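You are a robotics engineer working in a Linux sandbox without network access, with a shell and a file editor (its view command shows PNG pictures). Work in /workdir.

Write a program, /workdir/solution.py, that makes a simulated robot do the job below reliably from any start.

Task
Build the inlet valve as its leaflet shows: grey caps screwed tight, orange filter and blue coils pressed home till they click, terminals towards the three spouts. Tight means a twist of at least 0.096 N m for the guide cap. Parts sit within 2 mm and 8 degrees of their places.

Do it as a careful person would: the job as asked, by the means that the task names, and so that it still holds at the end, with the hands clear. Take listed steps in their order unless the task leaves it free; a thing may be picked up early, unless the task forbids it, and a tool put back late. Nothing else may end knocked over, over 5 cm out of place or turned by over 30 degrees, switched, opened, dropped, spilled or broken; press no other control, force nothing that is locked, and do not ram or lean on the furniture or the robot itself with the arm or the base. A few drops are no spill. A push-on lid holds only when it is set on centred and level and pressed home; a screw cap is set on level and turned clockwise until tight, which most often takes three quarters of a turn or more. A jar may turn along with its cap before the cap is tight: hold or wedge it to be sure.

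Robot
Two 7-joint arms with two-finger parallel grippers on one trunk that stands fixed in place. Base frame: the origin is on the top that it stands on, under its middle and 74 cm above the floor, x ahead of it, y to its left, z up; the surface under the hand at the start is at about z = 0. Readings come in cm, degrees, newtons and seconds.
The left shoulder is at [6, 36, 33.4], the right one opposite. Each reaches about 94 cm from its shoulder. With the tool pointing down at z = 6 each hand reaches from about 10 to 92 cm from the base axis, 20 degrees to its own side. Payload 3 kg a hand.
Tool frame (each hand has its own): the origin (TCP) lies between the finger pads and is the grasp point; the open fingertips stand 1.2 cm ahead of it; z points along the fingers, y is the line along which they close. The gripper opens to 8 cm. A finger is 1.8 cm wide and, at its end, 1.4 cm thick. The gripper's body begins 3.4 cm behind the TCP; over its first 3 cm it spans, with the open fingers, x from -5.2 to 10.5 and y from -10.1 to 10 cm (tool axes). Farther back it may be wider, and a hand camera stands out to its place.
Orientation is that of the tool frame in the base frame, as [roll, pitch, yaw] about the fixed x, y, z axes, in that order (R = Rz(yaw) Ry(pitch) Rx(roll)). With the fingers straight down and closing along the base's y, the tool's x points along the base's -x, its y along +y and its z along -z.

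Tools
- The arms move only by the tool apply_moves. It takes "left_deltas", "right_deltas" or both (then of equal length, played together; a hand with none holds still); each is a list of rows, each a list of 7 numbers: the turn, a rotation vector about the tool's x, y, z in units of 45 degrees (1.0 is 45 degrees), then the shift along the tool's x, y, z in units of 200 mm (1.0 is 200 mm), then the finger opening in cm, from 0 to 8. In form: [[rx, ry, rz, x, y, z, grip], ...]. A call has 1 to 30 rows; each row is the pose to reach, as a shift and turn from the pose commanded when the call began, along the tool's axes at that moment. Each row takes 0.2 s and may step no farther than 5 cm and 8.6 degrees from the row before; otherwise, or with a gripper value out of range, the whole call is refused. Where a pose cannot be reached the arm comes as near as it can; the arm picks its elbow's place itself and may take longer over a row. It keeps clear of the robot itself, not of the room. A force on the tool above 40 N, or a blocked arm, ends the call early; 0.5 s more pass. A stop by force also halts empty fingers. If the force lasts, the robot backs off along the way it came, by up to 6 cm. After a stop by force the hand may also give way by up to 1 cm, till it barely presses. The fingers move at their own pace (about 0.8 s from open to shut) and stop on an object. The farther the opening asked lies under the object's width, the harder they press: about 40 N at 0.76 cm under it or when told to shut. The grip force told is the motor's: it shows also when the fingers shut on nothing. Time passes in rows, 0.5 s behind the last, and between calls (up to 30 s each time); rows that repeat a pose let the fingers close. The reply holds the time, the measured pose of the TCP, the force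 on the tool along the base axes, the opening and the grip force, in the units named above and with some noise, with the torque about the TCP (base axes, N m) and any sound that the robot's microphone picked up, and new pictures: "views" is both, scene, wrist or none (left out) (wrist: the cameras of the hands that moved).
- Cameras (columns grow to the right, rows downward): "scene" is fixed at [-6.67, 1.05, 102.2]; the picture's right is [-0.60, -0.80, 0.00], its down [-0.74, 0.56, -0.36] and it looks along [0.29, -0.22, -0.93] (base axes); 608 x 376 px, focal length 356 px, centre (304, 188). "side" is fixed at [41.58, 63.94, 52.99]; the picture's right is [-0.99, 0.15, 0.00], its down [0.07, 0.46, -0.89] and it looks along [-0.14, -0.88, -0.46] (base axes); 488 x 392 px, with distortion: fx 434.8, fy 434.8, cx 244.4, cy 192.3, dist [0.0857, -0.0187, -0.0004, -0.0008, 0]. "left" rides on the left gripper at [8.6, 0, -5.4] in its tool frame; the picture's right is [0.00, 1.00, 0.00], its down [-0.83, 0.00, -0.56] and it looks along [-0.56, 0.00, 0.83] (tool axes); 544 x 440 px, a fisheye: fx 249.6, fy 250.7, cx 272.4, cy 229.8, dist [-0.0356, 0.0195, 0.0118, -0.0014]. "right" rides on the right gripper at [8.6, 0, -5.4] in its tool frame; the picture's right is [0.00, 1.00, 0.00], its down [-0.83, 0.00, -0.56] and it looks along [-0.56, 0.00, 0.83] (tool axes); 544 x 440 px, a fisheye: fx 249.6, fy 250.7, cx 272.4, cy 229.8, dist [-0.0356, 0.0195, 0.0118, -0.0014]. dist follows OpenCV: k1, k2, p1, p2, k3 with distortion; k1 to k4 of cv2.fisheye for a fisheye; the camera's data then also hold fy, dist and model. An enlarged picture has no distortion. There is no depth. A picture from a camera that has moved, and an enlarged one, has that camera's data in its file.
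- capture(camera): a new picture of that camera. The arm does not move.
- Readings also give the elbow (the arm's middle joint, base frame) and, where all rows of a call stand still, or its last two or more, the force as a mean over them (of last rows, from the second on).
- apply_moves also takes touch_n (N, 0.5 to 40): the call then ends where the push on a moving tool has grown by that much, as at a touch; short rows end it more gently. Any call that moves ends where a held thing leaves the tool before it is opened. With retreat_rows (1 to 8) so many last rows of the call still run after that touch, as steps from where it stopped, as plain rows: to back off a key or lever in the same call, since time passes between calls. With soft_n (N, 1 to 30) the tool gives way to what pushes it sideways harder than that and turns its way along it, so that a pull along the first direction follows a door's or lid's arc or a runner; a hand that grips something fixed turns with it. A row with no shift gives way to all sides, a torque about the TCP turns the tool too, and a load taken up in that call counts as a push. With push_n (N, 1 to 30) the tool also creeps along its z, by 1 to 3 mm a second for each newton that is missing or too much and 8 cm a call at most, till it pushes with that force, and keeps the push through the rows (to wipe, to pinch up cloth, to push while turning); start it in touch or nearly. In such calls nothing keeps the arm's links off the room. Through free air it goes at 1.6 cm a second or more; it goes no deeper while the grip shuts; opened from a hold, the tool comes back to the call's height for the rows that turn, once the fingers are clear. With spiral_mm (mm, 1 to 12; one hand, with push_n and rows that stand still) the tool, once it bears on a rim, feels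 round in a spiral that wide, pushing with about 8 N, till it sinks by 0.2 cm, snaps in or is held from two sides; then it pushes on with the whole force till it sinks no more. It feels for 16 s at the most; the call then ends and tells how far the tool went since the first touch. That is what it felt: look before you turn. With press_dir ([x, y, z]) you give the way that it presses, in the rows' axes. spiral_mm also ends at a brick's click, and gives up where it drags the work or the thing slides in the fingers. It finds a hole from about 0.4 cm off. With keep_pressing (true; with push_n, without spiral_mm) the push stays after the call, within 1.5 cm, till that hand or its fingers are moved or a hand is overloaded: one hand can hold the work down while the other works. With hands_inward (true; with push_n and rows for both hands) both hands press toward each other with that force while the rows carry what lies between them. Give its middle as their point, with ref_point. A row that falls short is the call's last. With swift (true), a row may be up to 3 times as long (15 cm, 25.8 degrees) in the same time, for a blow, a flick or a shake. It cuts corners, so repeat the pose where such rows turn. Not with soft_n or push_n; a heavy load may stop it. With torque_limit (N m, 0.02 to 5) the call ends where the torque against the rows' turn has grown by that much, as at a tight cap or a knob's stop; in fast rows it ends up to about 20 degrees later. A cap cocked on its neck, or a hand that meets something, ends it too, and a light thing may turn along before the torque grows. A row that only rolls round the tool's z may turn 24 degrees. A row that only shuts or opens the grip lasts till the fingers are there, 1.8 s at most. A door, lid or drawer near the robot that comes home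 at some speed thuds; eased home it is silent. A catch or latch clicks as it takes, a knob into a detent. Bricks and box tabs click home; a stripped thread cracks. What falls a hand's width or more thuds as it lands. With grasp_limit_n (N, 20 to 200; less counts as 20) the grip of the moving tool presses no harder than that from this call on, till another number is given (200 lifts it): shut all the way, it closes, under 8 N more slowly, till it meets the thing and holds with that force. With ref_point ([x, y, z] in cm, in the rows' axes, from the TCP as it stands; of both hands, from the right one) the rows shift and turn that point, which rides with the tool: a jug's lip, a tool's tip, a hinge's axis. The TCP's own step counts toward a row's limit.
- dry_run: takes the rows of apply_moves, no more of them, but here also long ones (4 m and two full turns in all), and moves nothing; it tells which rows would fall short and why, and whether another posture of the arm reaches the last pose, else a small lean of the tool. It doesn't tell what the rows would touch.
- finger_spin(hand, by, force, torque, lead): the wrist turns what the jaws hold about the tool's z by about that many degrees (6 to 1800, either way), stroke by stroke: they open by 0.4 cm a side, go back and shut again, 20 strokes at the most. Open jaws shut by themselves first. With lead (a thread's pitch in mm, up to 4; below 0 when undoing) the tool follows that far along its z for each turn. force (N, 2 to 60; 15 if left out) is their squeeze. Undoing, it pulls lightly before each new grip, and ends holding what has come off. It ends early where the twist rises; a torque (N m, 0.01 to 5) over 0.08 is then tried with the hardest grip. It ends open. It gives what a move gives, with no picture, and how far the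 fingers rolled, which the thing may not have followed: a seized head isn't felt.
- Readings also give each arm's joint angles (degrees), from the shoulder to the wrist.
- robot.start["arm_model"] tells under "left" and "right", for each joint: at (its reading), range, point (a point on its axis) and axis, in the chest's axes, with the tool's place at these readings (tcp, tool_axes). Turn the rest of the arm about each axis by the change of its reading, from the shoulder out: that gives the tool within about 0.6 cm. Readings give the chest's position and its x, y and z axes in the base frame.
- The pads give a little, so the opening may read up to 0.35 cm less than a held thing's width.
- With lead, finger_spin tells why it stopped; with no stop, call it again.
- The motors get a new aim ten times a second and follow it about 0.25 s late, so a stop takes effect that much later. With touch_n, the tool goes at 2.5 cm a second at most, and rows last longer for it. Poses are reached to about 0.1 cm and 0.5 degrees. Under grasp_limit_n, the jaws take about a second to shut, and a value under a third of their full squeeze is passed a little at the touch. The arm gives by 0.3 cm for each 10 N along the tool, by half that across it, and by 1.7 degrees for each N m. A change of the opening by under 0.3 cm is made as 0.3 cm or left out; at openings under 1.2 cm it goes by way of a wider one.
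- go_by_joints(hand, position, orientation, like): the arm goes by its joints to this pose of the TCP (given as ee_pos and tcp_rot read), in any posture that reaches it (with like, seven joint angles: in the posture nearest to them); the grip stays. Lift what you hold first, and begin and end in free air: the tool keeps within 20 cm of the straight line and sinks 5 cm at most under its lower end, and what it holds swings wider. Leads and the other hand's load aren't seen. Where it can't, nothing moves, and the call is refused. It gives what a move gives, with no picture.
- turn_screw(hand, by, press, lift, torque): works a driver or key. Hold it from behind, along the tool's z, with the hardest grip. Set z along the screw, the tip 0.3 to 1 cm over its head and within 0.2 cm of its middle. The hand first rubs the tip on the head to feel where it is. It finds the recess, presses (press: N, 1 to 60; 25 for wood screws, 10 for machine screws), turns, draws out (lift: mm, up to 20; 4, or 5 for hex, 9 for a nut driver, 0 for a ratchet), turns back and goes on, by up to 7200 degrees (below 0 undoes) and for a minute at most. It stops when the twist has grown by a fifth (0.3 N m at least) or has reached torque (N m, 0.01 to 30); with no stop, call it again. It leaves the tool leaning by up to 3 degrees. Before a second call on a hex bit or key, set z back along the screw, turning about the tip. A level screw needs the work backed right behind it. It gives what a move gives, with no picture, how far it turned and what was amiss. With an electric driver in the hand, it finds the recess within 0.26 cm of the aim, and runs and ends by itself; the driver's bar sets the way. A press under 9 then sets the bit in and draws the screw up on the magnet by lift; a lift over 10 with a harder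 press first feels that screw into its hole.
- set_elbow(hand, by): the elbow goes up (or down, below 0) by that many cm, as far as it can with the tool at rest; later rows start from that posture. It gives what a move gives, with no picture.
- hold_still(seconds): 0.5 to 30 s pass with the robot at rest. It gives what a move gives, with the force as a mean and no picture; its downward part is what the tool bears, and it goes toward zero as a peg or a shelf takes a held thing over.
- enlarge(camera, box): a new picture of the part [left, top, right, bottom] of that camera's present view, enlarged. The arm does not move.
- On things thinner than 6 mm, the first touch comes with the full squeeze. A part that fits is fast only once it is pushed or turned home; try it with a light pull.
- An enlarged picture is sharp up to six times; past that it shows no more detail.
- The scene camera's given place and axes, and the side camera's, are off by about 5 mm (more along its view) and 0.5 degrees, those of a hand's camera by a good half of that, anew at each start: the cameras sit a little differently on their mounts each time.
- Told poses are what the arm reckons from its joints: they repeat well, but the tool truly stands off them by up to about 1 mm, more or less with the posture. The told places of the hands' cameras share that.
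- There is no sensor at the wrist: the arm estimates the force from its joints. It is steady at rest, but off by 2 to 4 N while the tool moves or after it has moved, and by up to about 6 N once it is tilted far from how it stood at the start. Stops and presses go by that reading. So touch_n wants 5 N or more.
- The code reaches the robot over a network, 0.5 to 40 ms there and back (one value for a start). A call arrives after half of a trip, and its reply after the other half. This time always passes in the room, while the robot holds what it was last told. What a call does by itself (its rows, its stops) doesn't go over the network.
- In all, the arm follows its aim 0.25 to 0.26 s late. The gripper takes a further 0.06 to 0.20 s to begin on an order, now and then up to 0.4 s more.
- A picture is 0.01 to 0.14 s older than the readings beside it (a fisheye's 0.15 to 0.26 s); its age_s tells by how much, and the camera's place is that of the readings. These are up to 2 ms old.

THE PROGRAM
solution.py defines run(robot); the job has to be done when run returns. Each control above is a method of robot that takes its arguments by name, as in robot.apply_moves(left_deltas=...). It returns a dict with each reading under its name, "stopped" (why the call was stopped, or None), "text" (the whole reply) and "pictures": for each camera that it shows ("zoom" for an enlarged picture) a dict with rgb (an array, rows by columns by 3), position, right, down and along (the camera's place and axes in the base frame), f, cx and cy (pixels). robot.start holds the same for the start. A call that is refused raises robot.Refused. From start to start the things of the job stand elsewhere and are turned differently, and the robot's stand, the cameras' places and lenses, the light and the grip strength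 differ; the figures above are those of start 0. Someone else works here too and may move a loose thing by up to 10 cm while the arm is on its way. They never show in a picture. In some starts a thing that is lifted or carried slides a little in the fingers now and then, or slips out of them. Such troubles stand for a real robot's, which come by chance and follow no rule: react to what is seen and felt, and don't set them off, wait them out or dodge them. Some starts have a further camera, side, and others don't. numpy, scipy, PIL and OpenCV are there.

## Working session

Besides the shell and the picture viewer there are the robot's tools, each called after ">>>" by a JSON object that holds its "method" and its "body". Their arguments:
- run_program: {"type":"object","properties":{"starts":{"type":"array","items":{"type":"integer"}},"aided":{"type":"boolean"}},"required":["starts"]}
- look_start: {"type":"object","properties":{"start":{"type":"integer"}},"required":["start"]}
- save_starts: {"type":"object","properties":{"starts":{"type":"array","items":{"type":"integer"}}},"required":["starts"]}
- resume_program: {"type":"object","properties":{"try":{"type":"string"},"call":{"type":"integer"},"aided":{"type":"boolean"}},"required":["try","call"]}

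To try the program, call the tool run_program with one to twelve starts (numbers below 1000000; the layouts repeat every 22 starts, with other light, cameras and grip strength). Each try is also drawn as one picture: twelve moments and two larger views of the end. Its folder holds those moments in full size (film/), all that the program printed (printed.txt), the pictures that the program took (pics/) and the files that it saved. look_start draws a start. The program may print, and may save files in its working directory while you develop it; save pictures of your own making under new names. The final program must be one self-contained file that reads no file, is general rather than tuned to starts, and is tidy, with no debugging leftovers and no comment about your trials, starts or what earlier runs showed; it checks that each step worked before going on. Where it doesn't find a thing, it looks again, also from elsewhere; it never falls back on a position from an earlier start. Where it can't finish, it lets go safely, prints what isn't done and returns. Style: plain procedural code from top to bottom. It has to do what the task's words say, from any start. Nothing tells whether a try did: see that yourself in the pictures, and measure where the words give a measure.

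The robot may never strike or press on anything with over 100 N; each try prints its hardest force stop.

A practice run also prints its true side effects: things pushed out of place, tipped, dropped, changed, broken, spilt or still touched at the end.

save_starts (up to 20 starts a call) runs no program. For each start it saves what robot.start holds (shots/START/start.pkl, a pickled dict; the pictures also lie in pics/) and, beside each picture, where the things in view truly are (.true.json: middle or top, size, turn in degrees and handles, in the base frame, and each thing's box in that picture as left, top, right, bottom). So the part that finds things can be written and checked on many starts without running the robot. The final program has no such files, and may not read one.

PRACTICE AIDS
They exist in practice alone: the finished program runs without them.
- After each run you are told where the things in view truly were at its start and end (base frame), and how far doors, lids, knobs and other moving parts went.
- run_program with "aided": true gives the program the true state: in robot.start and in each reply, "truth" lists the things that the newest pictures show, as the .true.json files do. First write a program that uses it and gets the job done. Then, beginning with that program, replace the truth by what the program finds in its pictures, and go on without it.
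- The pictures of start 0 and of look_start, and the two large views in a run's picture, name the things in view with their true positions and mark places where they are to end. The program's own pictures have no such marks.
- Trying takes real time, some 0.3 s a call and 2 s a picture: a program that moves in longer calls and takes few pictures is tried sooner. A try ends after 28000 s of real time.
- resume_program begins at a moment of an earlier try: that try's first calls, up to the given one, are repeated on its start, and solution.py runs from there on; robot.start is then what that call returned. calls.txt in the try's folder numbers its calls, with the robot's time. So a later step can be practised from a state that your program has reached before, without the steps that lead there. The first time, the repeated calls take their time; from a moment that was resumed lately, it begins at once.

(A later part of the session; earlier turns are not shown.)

```bash
cd /workdir; cat src/f_seek.py; cat src/d_vision.py
```

```text
# ---------------------------------------------------------------- looking for a part that has fallen or been moved

FAINT_MATCH = 0.55
LEAST_SHARE, SURE_SHARE = 0.4, 0.58


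def empty_holes(kind):
    """The poses of a part in the free places of the valve and of the rack."""
    holes = [home_of(place) for place in PLACES if place[0] == kind]
    holes += [all_of("rack")[0]["pose"] @ pose(hole) for hole in RACK_HOLES if kind == "plunger"]
    return [hole for hole in holes if not any(norm(part["pose"][:3, 3] - hole[:3, 3]) < 1.5 for part in all_of(kind))]


def gap_to_things(kind, frame):
    return min(gap_between(SHAPES[kind], HULLS[kind], frame, thing) for thing in things)


def poses_like(view, kind, frame):
    """The poses that a match may stand for: in several attitudes, on the bench or on something nearer to the camera."""
    place, unlike = carry(frame, MIDDLES[kind]), [frame]
    for _, match in matches(view, kind, place, 0.8, RESTS[kind] + PROPPED):
        if len(unlike) < 7 and all(angle_between(match[:3, 2], known[:3, 2]) > 25 for known in unlike):
            unlike.append(match)
    sight = unit(camera_of(view)[:3, 3] - place)
    lifted = [pose(far * sight) @ match for match in unlike for far in np.arange(0.8, 10, 0.8)]
    return unlike + [match for match in lifted if gap_to_things(kind, match) < 0.3]


def look_again(survey):
    """Takes pictures of the survey once more, and returns each also with only its changes."""
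    views = []
    for earlier in survey:
        hand = earlier["hand"]
        set_opening(hand, 8.0)
        travel(hand, earlier["posture"])
        views.append(close_view(hand, earlier["aim"], 16))
        views.append(changes_in(views[-1], earlier))
    return views


def suspected_poses(kind):
    """For one place after another, the likeliest first: the poses that a missing part may have there."""
    last = bench.pop("last seen", middle(all_of("valve")[0]))[:2]
    holes = sorted(empty_holes(kind), key=lambda hole: norm(hole[:2, 3] - last))
    while holes and norm(holes[0][:2, 3] - last) < 3:
        yield [holes.pop(0)]
    pairs = sorted(zip(bench["survey"][::2], bench["survey"][1::2]), key=lambda pair: norm(pair[0]["told"][:2, 3] - last))
    visited = []
    for pair, post in [(pair, None) for pair in pairs] + [(None, post) for post in [last, *OTHER_POSTS]]:
        views = (attempted(look_again, pair) or []) if pair else scan([post])
        limit = len(visited) + 3
        for score, frame, view in likely_matches(kind, views):
            place = carry(frame, MIDDLES[kind])
            if score > FAINT_MATCH and len(visited) < limit and all(norm(place - known) > 1.2 for known in visited):
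                visited.append(place)
                yield poses_like(view, kind, frame)
    yield from ([hole] for hole in holes)


def two_views(place, radius):
    """A slanting and a steep picture of a place from close by."""
    options = [dict(cost=abs(height - HOVER) / 3 + (hand != usable[0]), hand=hand,
                    way=[pose((*place[:2], height)) @ pointing_down(yaw) @ pose(-back * X) for back in (-3, 8)])
               for hand in usable for height in (*HOVERS, 20) for yaw in range(0, 360, 45)]
    post = cheapest(options, lambda act: add_way(act, [(0, act["way"])]))
    if post is None:
        return None
    set_opening(post["hand"], 8.0)
    travel(post["hand"], post["posture"])
    first = close_view(post["hand"], place, radius)
    move(post["hand"], post["way"][1])
    return [first, close_view(post["hand"], place, radius)]


def examine(kind, frames):
    """Fits a part from each of these poses to two close pictures, and returns the best with its share of edges met."""
    parts = [dict(kind=kind, pose=frame) for frame in frames]
    views = attempted(two_views, np.mean([middle(part) for part in parts], axis=0), RADII[kind] + 2)
    if views is None:
        return dict(parts[0], share=LEAST_SHARE)
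    for part in parts:
        part["share"] = fit(views, part, (0.4, 0.4, 0.4, 12, 12, 12), widths=(0.35, 0.25, 0.18, 0.12, 0.07, 0.04, 0.03))
        part["merit"] = part["share"] * len(seen_edges(views[0], part)[0]) ** 0.3
    part = max(parts, key=lambda part: part["merit"])
    if tilt_of(part) < 5:
        centre = pose(middle(part))
        part["pose"] = centre @ turn_onto(part["pose"][:3, 2], Z) @ inv(centre) @ part["pose"]
    if gap_to_things(kind, part["pose"]) < 0.2 or carry(part["pose"], HULLS[kind])[:, 2].min() > 0.4:
        return dict(part, propped=True)
    return dict(part, pose=resting(kind, pose(axes=part["pose"][:3, :3]), middle(part)))


def look_for(kind):
    """Looks for a missing part: in the holes that it was over, wherever the bench has changed, then from elsewhere."""
    best = dict(share=0)
    for frames in suspected_poses(kind):
        part = examine(kind, frames)
        if part["share"] > best["share"] and all(norm(middle(part) - middle(known)) > 0.6 for known in all_of(kind)):
            best = part
        if best["share"] > SURE_SHARE:
            break
    if best["share"] < LEAST_SHARE:
        raise Trouble(f"a {kind} is nowhere to be seen")
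    things.append(best)
    draw_map(bench["views"])


# ---------------------------------------------------------------- colours and edges

def tints(view):
    """For each pixel its brightness, how green and how warm it is, all as logarithms."""
    red, green, blue = np.moveaxis(np.log(cv2.GaussianBlur(view["rgb"].astype(np.float32), (0, 0), 1.2) + 4), -1, 0)
    return green, green - (red + blue) / 2, (red - blue) / 2


def learn_bench_tint(view):
    """Takes the green of the bench from a wide view, with the grey gripper at its lower edge for comparison."""
    bright, green, warm = tints(view)
    rows, columns = bright.shape
    gripper = np.s_[rows - 25:rows - 5, columns // 2 - 50:columns // 2 + 50]
    chosen = (green > np.median(green[gripper]) + 0.05) & (np.abs(warm - np.median(warm[gripper])) < 0.2) & (bright > 3.4)
    bench_tint[view["hand"]] = np.median(green[chosen]), np.median(warm[chosen])


def above(values, limit, softness):
    return 0.5 + 0.5 * np.tanh((values - limit) / softness)


def colour_map(view, colour):
    """How much each pixel looks like a colour; PLAIN is anything but the bench."""
    if "colours" not in view:
        bright, green, warm = tints(view)
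        warm = warm - bench_tint[view["hand"]][1]
        green = green - bench_tint[view["hand"]][0] - 0.1 * warm
        blue, reddish = above(-warm, 0.17, 0.05), above(warm, 0.26, 0.04)
        pale = (1 - blue) * (1 - reddish)
        top = pale * above(-np.abs(green - 0.02), -0.07, 0.02) * above(bright, 3.0, 0.2)
        share = cv2.blur(top, (91, 91)) + 1e-3
        bright = bright - (cv2.blur(top * bright, (91, 91)) + 1e-3 * np.median(bright)) / share
        orange = reddish * above(-green, 0.14, 0.05)
        light = above(bright, 0.4, 0.15)
        maps = [1 - top, (pale - top) * (1 - light), (1 - top) * above(-bright, 0.35, 0.2),
                (pale - top) * above(bright, 0.15, 0.15), orange, blue, reddish - orange, top]
        view["colours"] = [(255 * layer).astype(np.uint8) for layer in maps]
    return view["colours"][colour] / np.float32(255)


def changes_in(view, earlier):
    """A picture in which all counts as bench that is the same in an earlier one from the same place."""
    camera, (rows, columns) = camera_of(view), np.indices(view["rgb"].shape[:2])
    rays = np.dstack([columns - view["cx"], rows - view["cy"], np.full(rows.shape, view["f"])]) @ camera[:3, :3].T
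    before = sample(earlier["rgb"], pixels(earlier, camera[:3, 3] - rays * camera[2, 3] / rays[..., 2:]))
    covered, near = cv2.erode(before.max(-1), np.ones((7, 7))) > 0, np.ones((3, 3))
    new, old = (np.log(cv2.GaussianBlur(rgb.astype(np.float32), (0, 0), 1) + 12) for rgb in (view["rgb"], before))
    new -= cv2.medianBlur(np.clip(128 + 100 * (new - old) * covered[..., None], 0, 255).astype(np.uint8), 101) / 100 - 1.28
    change = covered * above(norm(new - np.clip(new, cv2.erode(old, near), cv2.dilate(old, near)), axis=-1), 0.18, 0.08)
    maps = [change * np.maximum(colour_map(view, colour), 0.3) for colour in range(BENCH)] + [1 - change]
    return dict(view, colours=[(255 * layer).astype(np.uint8) for layer in maps])


def slopes(view, scale, blur):
    """The picture's gradients across and down, for brightness and tint."""
    small = cv2.resize(view["rgb"].astype(np.float32), None, fx=scale, fy=scale, interpolation=cv2.INTER_AREA)
    logs = np.log(cv2.GaussianBlur(small, (0, 0), blur) + 12)
    mean = logs.mean(-1, keepdims=True)
    mixed = mean + 2.5 * (logs - mean)
    return cv2.Sobel(mixed, -1, 1, 0, scale=1 / 8), cv2.Sobel(mixed, -1, 0, 1, scale=1 / 8)


def edge_maps(view, scale):
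    """How plainly an edge passes near each pixel, for eight directions."""
    across, down = slopes(view, scale, 0.6)
    xx, xy, yy = dot(across, across), dot(across, down), dot(down, down)
    total = xx + yy + 2 * np.median(xx + yy) + 0.04 ** 2
    maps = [np.maximum((xx - yy) * np.cos(a) + 2 * xy * np.sin(a), 0) / total for a in np.arange(8) * np.pi / 4]
    return np.stack([cv2.GaussianBlur(layer.astype(np.float32) ** 2, (0, 0), 0.7) for layer in maps])


# ---------------------------------------------------------------- what a thing looks like

def hidden(points, eye, solids):
    """Which points the solids hide from the eye."""
    ways, gone = unit(eye - points), np.full(len(points), 0.04)
    covered, open_rays = np.zeros(len(points), bool), np.arange(len(points))
    for least_step in np.linspace(0.04, 0.35, 36):
        if not len(open_rays):
            break
        gaps = distances(solids, points[open_rays] + gone[open_rays, None] * ways[open_rays]).min(-1)
        covered[open_rays] = gaps < -0.012
        gone[open_rays] += np.maximum(gaps, least_step)
        open_rays = open_rays[(gaps >= -0.012) & (gone[open_rays] < 12)]
    return covered


def outline(kind, eye, spacing):
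    """The points and directions of the edges that are seen of a thing from a place in its own frame."""
    solids = SHAPES[kind][SHAPES[kind][:, 8] != ROUGH]
    rows = [edges_of(solids, spacing)]
    for x, y, hx, hy, radius, _, foot, top, _ in solids:
        away = np.hypot(eye[0] - x, eye[1] - y)
        if 0 < radius < away:
            for a in np.arctan2(eye[1] - y, eye[0] - x) + np.array([-1, 1]) * np.arccos(radius / away):
                c, s = np.cos(a), np.sin(a)
                rows.append([(x + radius * c + hx * np.sign(c), y + radius * s + hy * np.sign(s), z, 0, 0, 1)
                             for z in spread(foot, top, spacing)])
    rows = np.vstack(rows)
    rows = rows[np.abs(dot(rows[:, 3:], unit(eye - rows[:, :3]))) < 0.93]
    rows = rows[~hidden(rows[:, :3], eye, SHAPES[kind])]
    return rows[:, :3], rows[:, 3:]


@lru_cache(maxsize=1000)
def template(kind, eye):
    """A thing as seen from a place: its outline, and points of its faces and around it with their colours."""
    eye, size = np.array(eye), RADII[kind]
    toward = unit(MIDDLES[kind] - eye)
    side = unit(np.cross(toward, (0.3, 0.5, 0.81)))
    grid = np.linspace(-1.3 * size, 1.3 * size, 22)
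    plane = (MIDDLES[kind] + grid[:, None, None] * side + grid[:, None] * np.cross(toward, side)).reshape(-1, 3)
    ways = unit(plane - eye)
    points, nearest = plane - 1.3 * size * ways, np.full(len(plane), np.inf)
    for _ in range(20):
        gaps = distances(SHAPES[kind], points)
        nearest = np.minimum(nearest, gaps.min(1))
        points = points + ways * np.clip(gaps.min(1), 0, size)[:, None]
    face, ring = nearest < 0.03, (nearest > 0.08 * size) & (nearest < 0.3 * size)
    colours = np.concatenate([SHAPES[kind][gaps.argmin(1)[face], 8] % ROUGH, np.full(ring.sum(), BENCH)])
    weights = np.concatenate([np.full(face.sum(), 0.35 / face.sum()), np.full(ring.sum(), 0.25 / ring.sum())])
    return *outline(kind, eye, 0.12 * np.sqrt(size) + 0.02 * size), np.vstack([points[face], plane[ring]]), colours, weights


def attitudes_of(*rests):
    """For each tilt about y, roll about the thing's axis, range of yaw and handicap: the attitudes."""
    return [(turn(Z, yaw) @ turn(Y, tilt) @ turn(Z, roll), handicap)
            for tilt, roll, yaws, handicap in rests for yaw in range(0, yaws, 10)]


RESTS = {"filter": attitudes_of((0, 0, 180, 0), (79, 90, 360, 0.05), (79, 0, 360, 0.05), (109, 0, 360, 0.05),
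                                (127, 90, 360, 0.05)),
         "diaphragm": attitudes_of((0, 0, 1, 0), (121, 0, 360, 0.05), (180, 0, 1, 0.05)),
         "plunger": attitudes_of((0, 0, 1, 0.05), (90, 0, 360, 0.05)),
         "cap": attitudes_of((0, 0, 1, 0), (110.5, 0, 360, 0), (95, 0, 360, 0.02)),
         "coil": attitudes_of((0, 0, 360, 0), (90, 90, 360, 0.05), (90, -90, 360, 0.05), (90, 180, 360, 0.05)),
         "rack": [(turn(Z, yaw), 0) for yaw in range(-90, 90, 5)],
         "valve": [(turn(Z, yaw), 0) for yaw in range(0, 360, 4)]}
PROPPED = attitudes_of(*[(tilt, 0, 360, 0.08) for tilt in (20, 40, 60, 75, 105, 135, 155)], (180, 0, 360, 0.08))


def normals_of(view, points, ways):
    """Where edge points show in a picture, and the directions across the edge there."""
    places = pixels(view, points)
    along = unit(pixels(view, points + 0.01 * ways) - places)
    return places, np.column_stack([along[:, 1], -along[:, 0]])


def matches(view, kind, place, radius, attitudes):
    """For each attitude the score and pose of the best match for a thing on the bench near a place, the best first."""
    eye = camera_of(view)[:3, 3]
    place = np.array([place[0], place[1], HALVES[kind].min()])
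    rate = (pixels(view, place + np.array([X, Y])) - pixels(view, place)).T
    zoom = np.sqrt(abs(np.linalg.det(rate)))
    scale = min(1.0, round(16 / np.sqrt(RADII[kind]) / zoom, 1) or 0.1)
    half = int(radius * zoom * scale) + 1
    colours = [cv2.resize(colour_map(view, colour), None, fx=scale, fy=scale, interpolation=cv2.INTER_AREA)
               for colour in range(ROUGH)]
    padded = np.pad(np.vstack([colours, edge_maps(view, scale)]), [(0, 0)] + [(2 * half + 1, 2 * half + 1)] * 2)
    windows = np.lib.stride_tricks.sliding_window_view(padded, (2 * half + 1, 2 * half + 1), axis=(1, 2))
    results = []
    for attitude, handicap in attitudes:
        frame = resting(kind, attitude, place)
        towards = unit(carry(inv(frame), eye) - MIDDLES[kind])
        seen_from = MIDDLES[kind] + unit(np.round(towards * min(7, 14 / RADII[kind]))) * 2 ** (round(2 * np.log2(norm(eye - place))) / 2)
        points, ways, faces, colours, weights = template(kind, tuple(seen_from))
        places, normals = normals_of(view, carry(frame, points), ways @ frame[:3, :3].T)
        layers = np.concatenate([8 + np.round(np.arctan2(normals[:, 1], normals[:, 0]) * 8 / np.pi) % 8, colours])
        places = (np.vstack([places, pixels(view, carry(frame, faces))]) + 0.5) * scale + half + 1
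        u, v = np.clip(places, 0, np.array(windows.shape[2:0:-1]) - 1).astype(int).T
        weights = np.concatenate([np.full(len(points), 0.6 / len(points)), weights]).astype(np.float32)
        scores = np.tensordot(weights, windows[layers.astype(int), v, u], 1) - handicap
        shift = (np.array(np.unravel_index(scores.argmax(), scores.shape))[::-1] - half) / scale
        results.append((scores.max(), pose((*np.linalg.solve(rate, shift), 0)) @ frame))
    return sorted(results, key=lambda result: -result[0])


def search(view, kind, place, radius):
    """The score and pose of the best match for a thing that rests on the bench within a radius of a place."""
    return matches(view, kind, place, radius, RESTS[kind])[0]


# ---------------------------------------------------------------- fitting a thing to its edges

def edge_offsets(view, places, normals, width):
    """How far along each normal the likeliest edge lies, and how much it is trusted."""
    offsets = np.linspace(-2.5, 2.5, 41) * width
    along = np.column_stack([-normals[:, 1], normals[:, 0]])
    probes = places[:, None] + offsets[:, None] * normals[:, None]
    found = sum(sample(view["slopes"], probes + step * along[:, None]) for step in (-2, 0, 2)) / 3
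    across, down = found[..., :3], found[..., 3:]
    strength = norm(across * normals[:, None, :1] + down * normals[:, None, 1:], axis=-1)
    aslant = norm(across * along[:, None, :1] + down * along[:, None, 1:], axis=-1)
    before, here, after = strength[:, :-2], strength[:, 1:-1], strength[:, 2:]
    plain = (here > before) & (here >= after) & (here > 2 * aslant[:, 1:-1]) & (here > view["grain"])
    appeal = plain * np.sqrt(here) * np.exp(-0.5 * (offsets[1:-1] / width) ** 2)
    chosen = np.arange(len(places)), appeal.argmax(1)
    peak = 0.5 * (before - after)[chosen] / np.minimum((before - 2 * here + after)[chosen], -1e-9)
    trust = plain[chosen] * np.minimum(1, here[chosen] / (5 * view["grain"]))
    return offsets[1:-1][chosen[1]] + np.clip(peak, -1, 1) * width / 8, trust


def seen_edges(view, thing):
    """The edges of a thing that a picture shows, with the gripper and the things around it in the way."""
    eye, kind = camera_of(view)[:3, 3], thing["kind"]
    points, ways = outline(kind, carry(inv(thing["pose"]), eye), 0.07 * np.sqrt(RADII[kind]))
    placed = carry(thing["pose"], points)
    places = pixels(view, placed)
    shown = ((places > 3) & (places < np.array(view["rgb"].shape[1::-1]) - 4)).all(1)
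    covers = [(hand_solids(view["opening"])[:7], view["tool"])] + [
        (SHAPES[near["kind"]], near["pose"]) for near in things
        if near is not thing and norm(middle(near) - middle(thing)) < RADII[kind] + RADII[near["kind"]] + 2]
    for solids, frame in covers:
        shown[shown] = ~hidden(carry(inv(frame), placed[shown]), carry(inv(frame), eye), solids)
    return points[shown], ways[shown]


def small_change(values):
    return pose(values[:3]) @ turn(values[3:], 1)


def fit(views, thing, leeways, widths=(0.2, 0.12, 0.07, 0.04, 0.03), axes=np.eye(3), camera_leeways=(0,) * 6):
    """Moves a thing's pose onto its edges in the pictures and tells what share of them is then met.

    The leeways are how far it is likely to be off in shift and turn along the given axes. With camera
    leeways the mount of the camera is fitted too.
    """
    hand, pivot = views[0]["hand"], pose(middle(thing), axes)
    local, first_mount = inv(pivot) @ thing["pose"], mount[hand]
    sizes = np.array([*leeways, *camera_leeways], float)
    steps = 0.01 * np.diag(sizes)[sizes > 0]
    values = np.zeros(len(sizes))
    views = [dict(view, slopes=np.dstack(slopes(view, 1, 1.2))) for view in views]
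    views = [dict(view, grain=2 * np.median(norm(view["slopes"], axis=-1)) + 0.004) for view in views]

    def placed(trial):
        return pivot @ small_change(trial[:6]) @ local, first_mount @ small_change(trial[6:])

    for number, width in enumerate(widths):
        if number % 3 == 0:
            edges = [seen_edges(view, thing) for view in views]
        for _ in range(3):
            trials = [placed(values + step) for step in steps]
            rates, misses, trusts = [], [], []
            for view, (points, ways) in zip(views, edges):
                zoom = view["f"] / norm(pivot[:3, 3] - view["told"][:3, 3])
                band = max(width * zoom, 1.2)
                places, normals = normals_of(view, carry(thing["pose"], points), ways @ thing["pose"][:3, :3].T)
                offsets, trust = edge_offsets(view, places, normals, band)
                rates.append(np.transpose([dot(pixels(view, carry(frame, points), view["told"] @ lens) - places, normals)
                                           for frame, lens in trials]) / (0.01 * band))
                misses.append(offsets / band)
                trusts.append(trust)
            rates, misses, trusts = map(np.concatenate, (rates, misses, trusts))
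            weighted = rates.T * 0.3 * trusts / (1 + (misses / 0.7) ** 2)
            values = values + 100 * steps.T @ np.linalg.solve(weighted @ rates + np.eye(len(steps)),
                                                              weighted @ misses - values[sizes > 0] / sizes[sizes > 0])
            thing["pose"], mount[hand] = placed(values)
    return np.sum((trusts > 0) & (np.abs(misses) < 1.3)) / (len(misses) + 5)


def best_fit(view, thing, shifts, leeways, **options):
    """The share and the pose of the best of the fits that begin with the thing shifted so; the first is favoured."""
    first, results = thing["pose"], []
    for shift in shifts:
        thing["pose"] = pose(shift) @ first
        results.append((fit([view], thing, leeways, **options), thing["pose"]))
    thing["pose"] = first
    return max(results, key=lambda result: result[0] - 0.1 * norm(result[1][:3, 3] - first[:3, 3]))
```

```bash
cd /workdir; cat src/f_plan.py; cat src/e_survey.py
```

```text
# ---------------------------------------------------------------- where the parts belong

# For each kind, in the leaflet's order: the height of its foot when it is home, how far above that it begins
# to enter and how far above it it comes to rest, the push in N that snaps it in, and how it may be turned.
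ANY_YAW = range(0, 360, 15)
FITS = {"filter": dict(foot=3.1, entry=1.4, rest=0.7, push=20, yaws=(90, 270)),
        "diaphragm": dict(foot=3.15, entry=0.45, rest=0, push=0, yaws=ANY_YAW),
        "plunger": dict(foot=3.6, entry=0.85, rest=0, push=0, yaws=ANY_YAW),
        "cap": dict(foot=2.9, entry=2.7, rest=0.3, push=0, yaws=ANY_YAW),
        "coil": dict(foot=4.7, entry=2.85, rest=0.5, push=30, yaws=(180,))}
PLACES = [("filter", INLET, 0.0)] + [(kind, 0.0, y) for kind in list(FITS)[1:] for y in sorted(SEATS, key=abs)]


def home_of(place, yaw=None):
    kind, x, y = place
    yaw = FITS[kind]["yaws"][0] if yaw is None else yaw
    return all_of("valve")[0]["pose"] @ pose((x, y, FITS[kind]["foot"])) @ turn(Z, yaw)


def part_at(place):
    return next((thing for thing in things if thing.get("place") == place), None)


def loose(kind):
    return [thing for thing in all_of(kind) if "place" not in thing]


def next_place():
    return next((place for place in PLACES if not part_at(place)), None)


def when_due(kind, planner, *arguments):
    """Makes a plan with the valve as it will stand when the turn of a kind of part has come."""
    count, due = len(things), list(FITS)[:list(FITS).index(kind) + 1]
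    if kind != next_place()[0]:
        things.extend([dict(kind=place[0], pose=home_of(place)) for place in PLACES if place[0] in due and not part_at(place)])
    plan = planner(*arguments)
    del things[count:]
    return plan


# ---------------------------------------------------------------- choosing how to take a part and where to put it

# A hold: its place on the part, the line along which the fingers close (None for any), the width between
# them, how far it lies ahead of the TCP, how far it extends to the sides, how far askew the fingers may
# come, and a handicap. With a handicap under 1 the part can be fitted. The cap's last hold pinches the
# edge of its skirt as it lies.
HOLDS = {"filter": [((0, 0, 2.45), Y, 0.4, 0.5, 0.5, 0, 0), ((0, 0, 2.45), X, 1.5, 0.5, 0, 0, 0.9),
                    ((0, 0, 1.4), None, 2.4, 0.5, 0, 0, 1)],
         "diaphragm": [((0, 0, 1.0), None, 1.2, 0.9, 0, 0, 0), ((0, 0, 0.15), None, 2.4, 0.6, 0, 0, 2)],
         "plunger": [((0, 0, 2.1), None, 0.7, 0.5, 0.5, 45, 0)],
         "cap": [((0, 0, 3.25), None, 1.15, 0.5, 0.8, 45, 0), ((0, 0, 0.6), None, 3.58, 0.6, 0.3, 0, 2),
                 ((-1.5, 0, 0.6), Z, 1.2, 0.9, 0.5, 30, 2)],
         "coil": [((0, 0, 1.9), Y, 3.24, 0.6, 0.8, 15, 0), ((0.25, 0, 2.2), X, 3.3, 0.97, 0.8, 15, 3)]}
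STEADY_TILT = {"filter": 22, "diaphragm": 54, "plunger": 8, "cap": 47, "coil": 25}  # from which it rights itself
LYING_TILT = {"filter": 79, "diaphragm": 121, "plunger": 90, "cap": 110.5, "coil": 90}
LYING_COST = 10  # of a part that has to be taken once more to stand it up
PICK_LEANS = (0, 10, -10, 20, -20, 30, -30, -40, -50)
STRETCHED = list(product((0, 10, 15, 20, 25, 30, 35, -20, -40, -50),
                         ((0, 0), (1, 0), (-1, 0), (1, 0.65), (-1, -0.65)), ((0, 0), (1, 0), (-1, 0), (0, 20), (0, -20))))
FALLEN = list(product((*PICK_LEANS, 35), ((0, 0), (0, 0.65), (0, -0.65)), [(0, 0)], (False, True)))
FLAT = ("filter", "coil")
PUT_LEANS = range(-65, 40, 5)
STROKE = 90  # by how much the wrist turns a cap at a time
RELEASE = 0.6  # by how much the fingers open to let go
fitting_costs = {}  # for each place and hold, what it costs the building hand to get there


def lowest_point(frame, opening):
    return (hand_model(round(opening, 1))[1] @ frame[2, :3]).min() + frame[2, 3]


def turn_onto(first, second):
    """The least turn that takes one direction to another."""
    return turn(unit(np.cross(first, second)), angle_between(first, second))


def line_of(part, hold, yaw):
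    """The line across a hold along which fingers close that have their camera about towards yaw."""
    across, axes, wanted = HOLDS[part["kind"]][hold][1], part["pose"][:3, :3], pointing_down(yaw)[:3, 1]
    if across is None and abs(axes[2, 2]) > 0.9:
        return wanted
    line = unit(np.cross(axes[:, 2], Z)) if across is None else axes @ across
    return line if dot(line, wanted) > 0 else -line


def grasp_of(part, hold, yaw, skew=0, lean=0, edge=(0, 0), side=(0, 0), shallow=False):
    """How the fingers would close on one of a part's holds, clear of the bench; None if they can't.

    Fingers that come askew or rolled turn the part into line as they close. With an edge they take the hold
    near its end and with the edge of the pads. With a side they open wide and draw it in, or come rolled.
    A shallow grasp is with their very tips.
    """
    spot, _, width, depth, extent, _, handicap = HOLDS[part["kind"]][hold]
    line = line_of(part, hold, yaw)
    ahead = unit(np.cross(Z, line))
    centre = pose(carry(part["pose"], spot) + edge[0] * extent * ahead * (part["kind"] in FLAT or tilt_of(part) > 45))
    goal = centre @ pointing_down(heading(ahead) + skew, lean) @ turn(X, side[1]) @ pose((edge[1], 0, -depth))
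    span = width + angle_between(line, goal[:3, 1]) / 22
    aside = side[0] * (6.9 - span) / 2
    back = np.clip(np.inf if shallow else (0.2 - lowest_point(goal, span + 1)) / -goal[2, 2], 0, 1.1 - depth)
    if lowest_point(goal @ pose(-back * Z), span + 1) < 0.1 or abs(line[2]) > 0.4:
        return None
    gripped = centre @ turn_onto(line, goal[:3, 1]) @ inv(centre) @ part["pose"]
    return dict(part=part, kind=part["kind"], hold=hold, manner=(yaw, skew, lean, edge, side, shallow), width=width,
                goal=goal @ pose((0, aside, -back)), inside=inv(goal @ pose(-back * Z)) @ gripped,
                span=span + 2 * abs(aside), fits=handicap < 1 and lean == skew == 0 and tilt_of(part) <= 15,
                cost=handicap + abs(lean) / 20 + span - width + abs(skew) / 12 + norm(edge) * 2 + abs(aside)
                + abs(side[1]) / 8 + 2 * shallow)


def grasps(part, stretched=False):
    """The ways to take a part; the stretched ones are for a part in a corner."""
    fallen = tilt_of(part) > 15 and (part["kind"] != "cap" or part.get("propped"))
    manners = FALLEN if fallen else [(lean,) for lean in PICK_LEANS]
    if stretched:
        manners = [(*manner, shallow) for manner in STRETCHED for shallow in {False, bool(fallen)}]
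    for hold, (_, across, _, _, _, most_skew, _) in enumerate(HOLDS[part["kind"]]):
        yaw = heading(np.cross(Z, line_of(part, hold, 0)))
        skews = range(-40, 41, 10) if stretched else range(-most_skew, most_skew + 1, 15)
        turns = product((yaw, yaw + 180), skews)
        if across is None and abs(part["pose"][2, 2]) > 0.9:
            turns = product(range(0, 360, 10 if stretched else 15), [0])
        for (yaw, skew), manner in product(turns, manners):
            grasp = grasp_of(part, hold, yaw, skew, *manner)
            if grasp and hand_gap(grasp["goal"], grasp["span"] + 0.6, []) > 0.1:
                yield grasp


def add_room(act):
    """Chooses how wide to open for a grasp, and tells the cost of a tight way in."""
    kind, goal, others = act["kind"], act["goal"], [thing for thing in things if thing is not act["part"]]
    gripped = dict(kind=kind, pose=goal @ act["inside"])
    if gap_between(*hand_model(round(act["width"] + 0.3, 1)), goal, gripped) < 0.05 or (act["span"] > act["width"] + 0.2 and any(
            gap_between(SHAPES[kind], HULLS[kind], gripped["pose"], thing) < 0 for thing in others)):
        return np.inf
    least = np.inf
    for slack in (0.8, 0.5, 0.3):
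        opening = min(8.0, act["span"] + 2 * slack)
        gap = min(hand_gap(goal, opening, others), gap_between(*hand_model(round(opening, 1)), goal, act["part"]) + 0.05)
        cost = 8 * max(0, 0.6 - min(gap, slack)) if gap > 0.1 else np.inf
        if cost < least:
            least, act["opening"] = cost, opening
        if gap > slack - 0.3 or gap < -0.6:
            break
    return least


def plan_fitting(hand, grip, place, obstacles):
    """The act that takes a part, held so, to its place."""
    def add_gap(act):
        gap = hand_gap(act["goal"], grip["width"] + RELEASE, obstacles)
        return 2 * max(0, 0.5 - gap) if gap > 0.05 else np.inf

    homes = [home_of(place, yaw) for yaw in FITS[place[0]]["yaws"]]
    return cheapest([dict(cost=0, hand=hand, home=home, goal=home @ inv(grip["inside"]), target=home[:3, 3],
                          after=[home @ turn(Z, -STROKE) @ inv(grip["inside"])] * (place[0] == "cap"))
                     for home in homes], add_gap, add_sighting)


def plan_direct(parts, place):
    """The best grasp of one of these parts with which the building hand can fit it at once."""
    def add_fitting(act):
        key = place, act["hold"], len(FITS[act["kind"]]["yaws"]) == 1 and act["inside"][0, 0] > 0
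        if key not in fitting_costs:
            fitting = plan_fitting(act["hand"], act, place, all_of("valve"))
            fitting_costs[key] = fitting["cost"] / 2 if fitting else np.inf
        return fitting_costs[key]

    return cheapest([dict(grasp, hand=usable[0]) for part in parts for grasp in grasps(part) if grasp["fits"]],
                    add_fitting, add_room, add_descent)


def put_downs(grip):
    """The best ways to stand a part up that is held so, or else to lay it down: cost and tool pose."""
    kind, choices = grip["kind"], []
    for lean in PUT_LEANS:
        frame = resting(kind, pose(axes=(pointing_down(0, lean) @ grip["inside"])[:3, :3]), (0, 0))
        tilt, goal = angle_between(frame[:3, 2], Z), frame @ inv(grip["inside"])
        if lowest_point(goal, grip["width"]) > 0.15:
            lying = LYING_COST + abs(tilt - LYING_TILT[kind]) / 10
            choices.append((abs(lean) / 40 + (tilt / 10 if tilt <= STEADY_TILT[kind] else lying), goal))
    return sorted(choices, key=lambda choice: choice[0])[:4]


def plan_fetch(parts, standing=False, stretched=False):
    """The best grasp, by either hand, with which to set one of these parts out anew, standing if that is asked."""
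    def add_put_down(act):
        cost = min((cost for cost, _ in put_downs(act)), default=np.inf)
        return cost if cost < LYING_COST else np.inf if standing else cost + LYING_COST * act["part"].get("moves", 0)

    return cheapest([dict(grasp, hand=hand, fits=False, cost=grasp["cost"] + (hand != usable[0]))
                     for part in parts for grasp in grasps(part, stretched) for hand in usable],
                    add_put_down, add_room, add_descent)


def free_spots():
    """Places on the bare bench, each with its cost, the roomiest near the valve first."""
    grid = map_grid(2)
    room = np.minimum(ndimage.distance_transform_edt(bench["bare"])[::2, ::2] + 4, free_space(grid + 4 * Z))
    for solids, frame in [(SHAPES["stand"], np.eye(4))] + [(SHAPES[thing["kind"]], thing["pose"]) for thing in things]:
        room = np.minimum(room, distances(solids, carry(inv(frame), grid + 0.5 * Z)).min(-1))
    cost = np.maximum(0, 10 - room) ** 2 / 10 + norm(grid - middle(all_of("valve")[0]), axis=-1) / 15
    cost[(room < 3.5) | ~ndimage.binary_erosion(bench["bare"], iterations=2)[::2, ::2]] = np.inf
    while np.isfinite(cost.min()):
        best = np.unravel_index(cost.argmin(), cost.shape)
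        yield cost[best], tuple(grid[best])
        cost[norm(grid - grid[best], axis=-1) < 3] = np.inf


@lru_cache(maxsize=None)
def ease_at(hand, spot):
    """What it costs a hand to come straight down to a spot of the bench."""
    act = cheapest([dict(cost=0, hand=hand, goal=pose(spot + 2 * Z) @ pointing_down(yaw)) for yaw in range(0, 360, 90)],
                   add_descent)
    return act["cost"] if act else np.inf


def settled(kind, frame):
    """The part as it will rest when it is let go in this pose and tips about its lowest point."""
    axis, hull = frame[:3, 2], carry(frame, HULLS[kind])
    pivot = pose(hull[hull[:, 2] < hull[:, 2].min() + 0.05].mean(0))
    attitude = turn_onto(axis, Z) @ pose(axes=frame[:3, :3])
    if angle_between(axis, Z) > STEADY_TILT[kind]:
        attitude = turn(Z, heading(axis)) @ turn(Y, LYING_TILT[kind])
    tipped = pivot @ turn_onto(axis, attitude[:3, 2]) @ inv(pivot) @ frame
    return dict(kind=kind, pose=resting(kind, attitude, carry(tipped, MIDDLES[kind])))


def plan_put_down():
    """The act that sets the held part down where it can be taken well for its next step."""
    hand, kind, known = held["hand"], held["kind"], {}
    place = next(place for place in PLACES if place[0] == kind and not part_at(place))

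    def add_ease(act):
        return min(ease_at(usable[0], act["spot"]), 20) / 2 + min(ease_at(hand, act["spot"]), 12) / 2

    def add_gap(act):
        gap = hand_gap(act["goal"], min(8, held["width"] + 2), things)
        return 2 * max(0, 1.5 - gap) if gap > 0.1 else np.inf

    def add_prospect(act):
        part = settled(kind, act["goal"] @ held["inside"])
        upright = tilt_of(part) < 1
        key = act["spot"], upright, not (upright and FITS[kind]["yaws"] is ANY_YAW) and act["yaw"]
        if key not in known:
            known[key] = when_due(kind, plan_direct, [part], place) if upright else when_due(kind, plan_fetch, [part], True)
        return known[key]["cost"] / 3 if known[key] else np.inf

    leans = put_downs(held)
    acts = [dict(cost=cost + more, hand=hand, goal=pose(spot) @ turn(Z, yaw) @ goal, spot=spot, yaw=yaw)
            for cost, spot in islice(free_spots(), 80) for more, goal in leans for yaw in range(0, 360, 30)]
    return cheapest(acts, add_ease, add_gap, add_descent, add_prospect) or cheapest(acts, add_gap, add_descent)


def choose_builder():
    """Puts first the hand that gets at all of the valve most easily."""
    def hardest(hand):
        acts = [cheapest([dict(cost=0, hand=hand, target=home_of(place)[:3, 3],
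                               goal=pose(home_of(place)[:3, 3] + 2.5 * Z) @ pointing_down(yaw))
                          for yaw in range(0, 360, 90)], add_sighting) for place in PLACES[:4]]
        return max(act["cost"] if act else np.inf for act in acts)

    costs = {hand: hardest(hand) for hand in usable}
    if not np.isfinite(list(costs.values())).any():
        raise Trouble("neither hand can work at the valve")
    usable.sort(key=costs.get)


# ---------------------------------------------------------------- taking stock of the bench

COUNTS = {"valve": 1, "rack": 1, "coil": 3, "filter": 1, "cap": 3, "diaphragm": 3, "plunger": 3}
CLUES = {"valve": LIGHT, "rack": WOOD, "coil": BLUE, "filter": ORANGE, "cap": GREY, "diaphragm": GREY, "plunger": PLAIN}
RACK_HOLES = ((-4.2, 0, 0.3), (0, 0, 0.3), (4.2, 0, 0.3))
GOOD_MATCH = 0.6
ON_BENCH = (0.5, 0.5, 0.01, 0.1, 0.1, 8)
POSTS = ((34, 10), (29, -14), (34, -38), (29, -62))
OTHER_POSTS = ((24, -50), (40, -26), (24, -2), (38, 22))
OUTLOOKS = ((54, -48, 0), (54, -18, 0), (54, 12, 0), (34, 30, 90))  # x, y and yaw of a tool that looks back aslant


def all_of(kind):
    return [thing for thing in things if thing["kind"] == kind]


def forget(thing):
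    things[:] = [known for known in things if known is not thing]


def map_grid(step, height=0.0):
    xs, ys = (np.arange(0, count, step) for count in MAP_CELLS[:2])
    return MAP_CORNER + np.stack(np.meshgrid(xs, ys, [height], indexing="ij"), -1)[:, :, 0]


def likely_places(view, kind):
    """The places where a picture shows a blob of the thing's colour and size with some bench around it."""
    grid, size = map_grid(0.4, HALVES[kind].min()), RADII[kind] / 0.4
    places = pixels(view, grid)
    clue, top = (sample(colour_map(view, colour), places) for colour in (CLUES[kind], BENCH))
    blob = cv2.GaussianBlur(clue, (0, 0), size / 4) - cv2.GaussianBlur(clue, (0, 0), size)
    peaks = (blob == ndimage.maximum_filter(blob, int(size) + 1)) & (blob > 0.2)
    return grid[peaks & (cv2.GaussianBlur(top, (0, 0), 1.3 * size) > 0.15)]


def likely_matches(kind, views):
    """The score, pose and picture of each match for a thing that is not known yet, the best first."""
    found = [(*search(view, kind, place, 0.5 * RADII[kind] + 0.3), view)
             for view in views for place in likely_places(view, kind)
             if not any(norm(middle(thing) - place) < HALVES[thing["kind"]].min() + 0.6 for thing in things
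                        if thing["kind"] not in ("valve", "rack"))]
    return sorted(found, key=lambda match: -match[0])


def find(kind, views):
    """Adds the best matches in these pictures to the things known, as many as are missing."""
    for score, frame, view in likely_matches(kind, views) if len(all_of(kind)) < COUNTS[kind] else []:
        thing = dict(kind=kind, pose=frame)
        if score > GOOD_MATCH and len(all_of(kind)) < COUNTS[kind] and not any(
                norm(middle(thing) - middle(known)) < 1.5 for known in things):
            fit([view], thing, ON_BENCH, widths=(0.3, 0.2, 0.1))
            things.append(thing)


def clear_map():
    """Begins the map anew: whatever has not been seen is taken to be in the way."""
    bench["heights"] = np.where(distances(SHAPES["stand"], map_grid(1)).min(-1) < 6, 0, TALLEST)
    bench["bare"] = np.zeros(MAP_CELLS[:2], bool)


def draw_map(views):
    """Carves the room above the bench by the rays that reach it, and sets the walls where the bench ends."""
    grid, heights = map_grid(1), bench["heights"]
    for view in views:
        bare = cv2.morphologyEx((colour_map(view, BENCH) > 0.7).astype(np.uint8), cv2.MORPH_OPEN, np.ones((3, 3)))
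        _, labels, stats, _ = cv2.connectedComponentsWithStats(bare, connectivity=4)
        bare = bare * (stats[:, cv2.CC_STAT_AREA] > 600)[labels]
        bench["bare"] |= sample(cv2.erode(bare, np.ones((3, 3))), pixels(view, grid)) > 0
        for thing in things:
            hull = cv2.convexHull(pixels(view, carry(thing["pose"], HULLS[thing["kind"]])).round().astype(np.int32))
            cv2.fillConvexPoly(bare, hull, 1)
            cv2.polylines(bare, [hull], True, 1, 9)
        passed = cv2.erode(cv2.dilate(bare, np.ones((5, 5))), np.ones((9, 9)))
        for height in range(TALLEST):
            heights[(sample(passed, pixels(view, grid + height * Z)) > 0) & (heights > height)] = height
    bench["distance"] = ndimage.distance_transform_edt(heights[..., None] <= np.arange(MAP_CELLS[2])) - 0.5
    arms = np.vstack([balls_at(hand, posture)[0] for hand in HANDS for posture in (joints_of(hand), PARKED)])
    bench["side wall"] = grid[0, bench["bare"].sum(0) > 10, 1].min(initial=arms[:, 1].min() - 5)
    bench["far wall"] = grid[bench["bare"].sum(1) > 10, 0, 0].max(initial=arms[:, 0].max() + 8)


def attempted(step, *arguments):
    """The result of a step, which is tried again after a trouble; None if it keeps failing."""
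    for _ in range(3):
        try:
            return step(*arguments)
        except Trouble as trouble:
            print(trouble)
    return None


def look_from(frames):
    """Takes a hand to one of these poses, the earlier the better, and maps what it sees; None if it can't."""
    post = cheapest([dict(cost=number // 2, hand=hand, way=[frame])
                     for hand in usable or HANDS for number, frame in enumerate(frames)],
                    lambda act: add_way(act, [(0, act["way"])]))
    if post is None:
        return None
    travel(post["hand"], post["posture"])
    bench["views"].append(wide_view(post["hand"]))
    draw_map(bench["views"][-1:])
    return post["hand"]


def scan(posts):
    """Looks straight down at the bench from over these places, and returns the enlarged pictures."""
    attitudes = [pointing_down(yaw, -CAMERA_SLANT) for yaw in (0, 180, 90, 270)]
    views = []
    for x, y in posts:
        if y > bench["side wall"] - 6:
            y = max(y, bench["side wall"] + 17)
            hand = attempted(look_from, [pose((x, y, 42) - carry(attitude, CAMERA)) @ attitude for attitude in attitudes])
            if hand:
                views += [dict(close_view(hand, aim, 16), aim=aim, posture=joints_of(hand))
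                          for aim in np.array([(x - 12, y, 0.0), (x + 12, y, 0.0)])]
    return views


def calibrate(hand):
    """Finds how a camera sits on its hand by turning the wrist over the valve, or else over the rack."""
    options = [dict(cost=(HOVER - height) / 4 + 6 * (thing["kind"] == "rack"), hand=hand, thing=thing,
                    way=[pose(thing["pose"][:3, 3] + height * Z) @ pointing_down(yaw) @ pose(-back * X) for back in (0, 7, 0)])
               for thing in all_of("valve") + all_of("rack") for height in HOVERS for yaw in range(0, 360, 30)]
    post = cheapest(options, lambda act: add_way(act, [(0, act["way"])]))
    if post is None:
        return False
    thing, views = post["thing"], []
    rolls = sorted((-165, -45, 75), key=lambda roll: -abs(roll - post["posture"][6]))
    for roll in rolls:
        travel(hand, np.append(post["posture"][:6], roll))
        if hand not in bench_tint:
            wide_view(hand)
        views.append(close_view(hand, middle(thing), 8.5))
    travel(hand, post["posture"])
    move(hand, post["way"][1])
    views.append(close_view(hand, middle(thing), 8.5))
    return fit(views, thing, (0.7, 0.7, 0.02, 0.1, 0.1, 2), widths=(0.7, 0.5, 0.3, 0.2, 0.12, 0.07, 0.04, 0.03),
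               camera_leeways=(0.3,) * 6) > 0.4


def take_stock():
    """Finds the valve, the rack and the parts, maps what else is there, and calibrates the cameras."""
    bench["views"], bench["survey"] = [], []
    views = bench["survey"]
    clear_map()
    draw_map([])
    for posts in (POSTS, OTHER_POSTS):
        if not (all_of("valve") and all_of("rack")):
            views += scan(posts)
            find("valve", bench["views"])
            find("rack", bench["views"])
    if not (all_of("valve") and all_of("rack")):
        raise Trouble("the valve or the plungers' rack is not to be seen")
    draw_map(bench["views"])
    for x, y, yaw in OUTLOOKS:
        y = max(y, bench["side wall"] + 15)
        attempted(look_from, [pose((x - back, y, 40)) @ pointing_down(yaw) for back in (0, 2, 4, 6, 8)])
    usable.extend([hand for hand in sorted(HANDS, key=change_cost) if attempted(calibrate, hand)])
    rack = all_of("rack")[0]
    fit([min(views, key=lambda view: norm(pixels(view, middle(rack)) - view["rgb"].shape[0] / 2))], rack, ON_BENCH,
        widths=(0.5, 0.3, 0.2, 0.1))
    things.extend(dict(kind="plunger", pose=rack["pose"] @ pose(hole), propped=True) for hole in RACK_HOLES)
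    for kind in COUNTS:
        find(kind, views)
    clear_map()
    draw_map(bench["views"])
```

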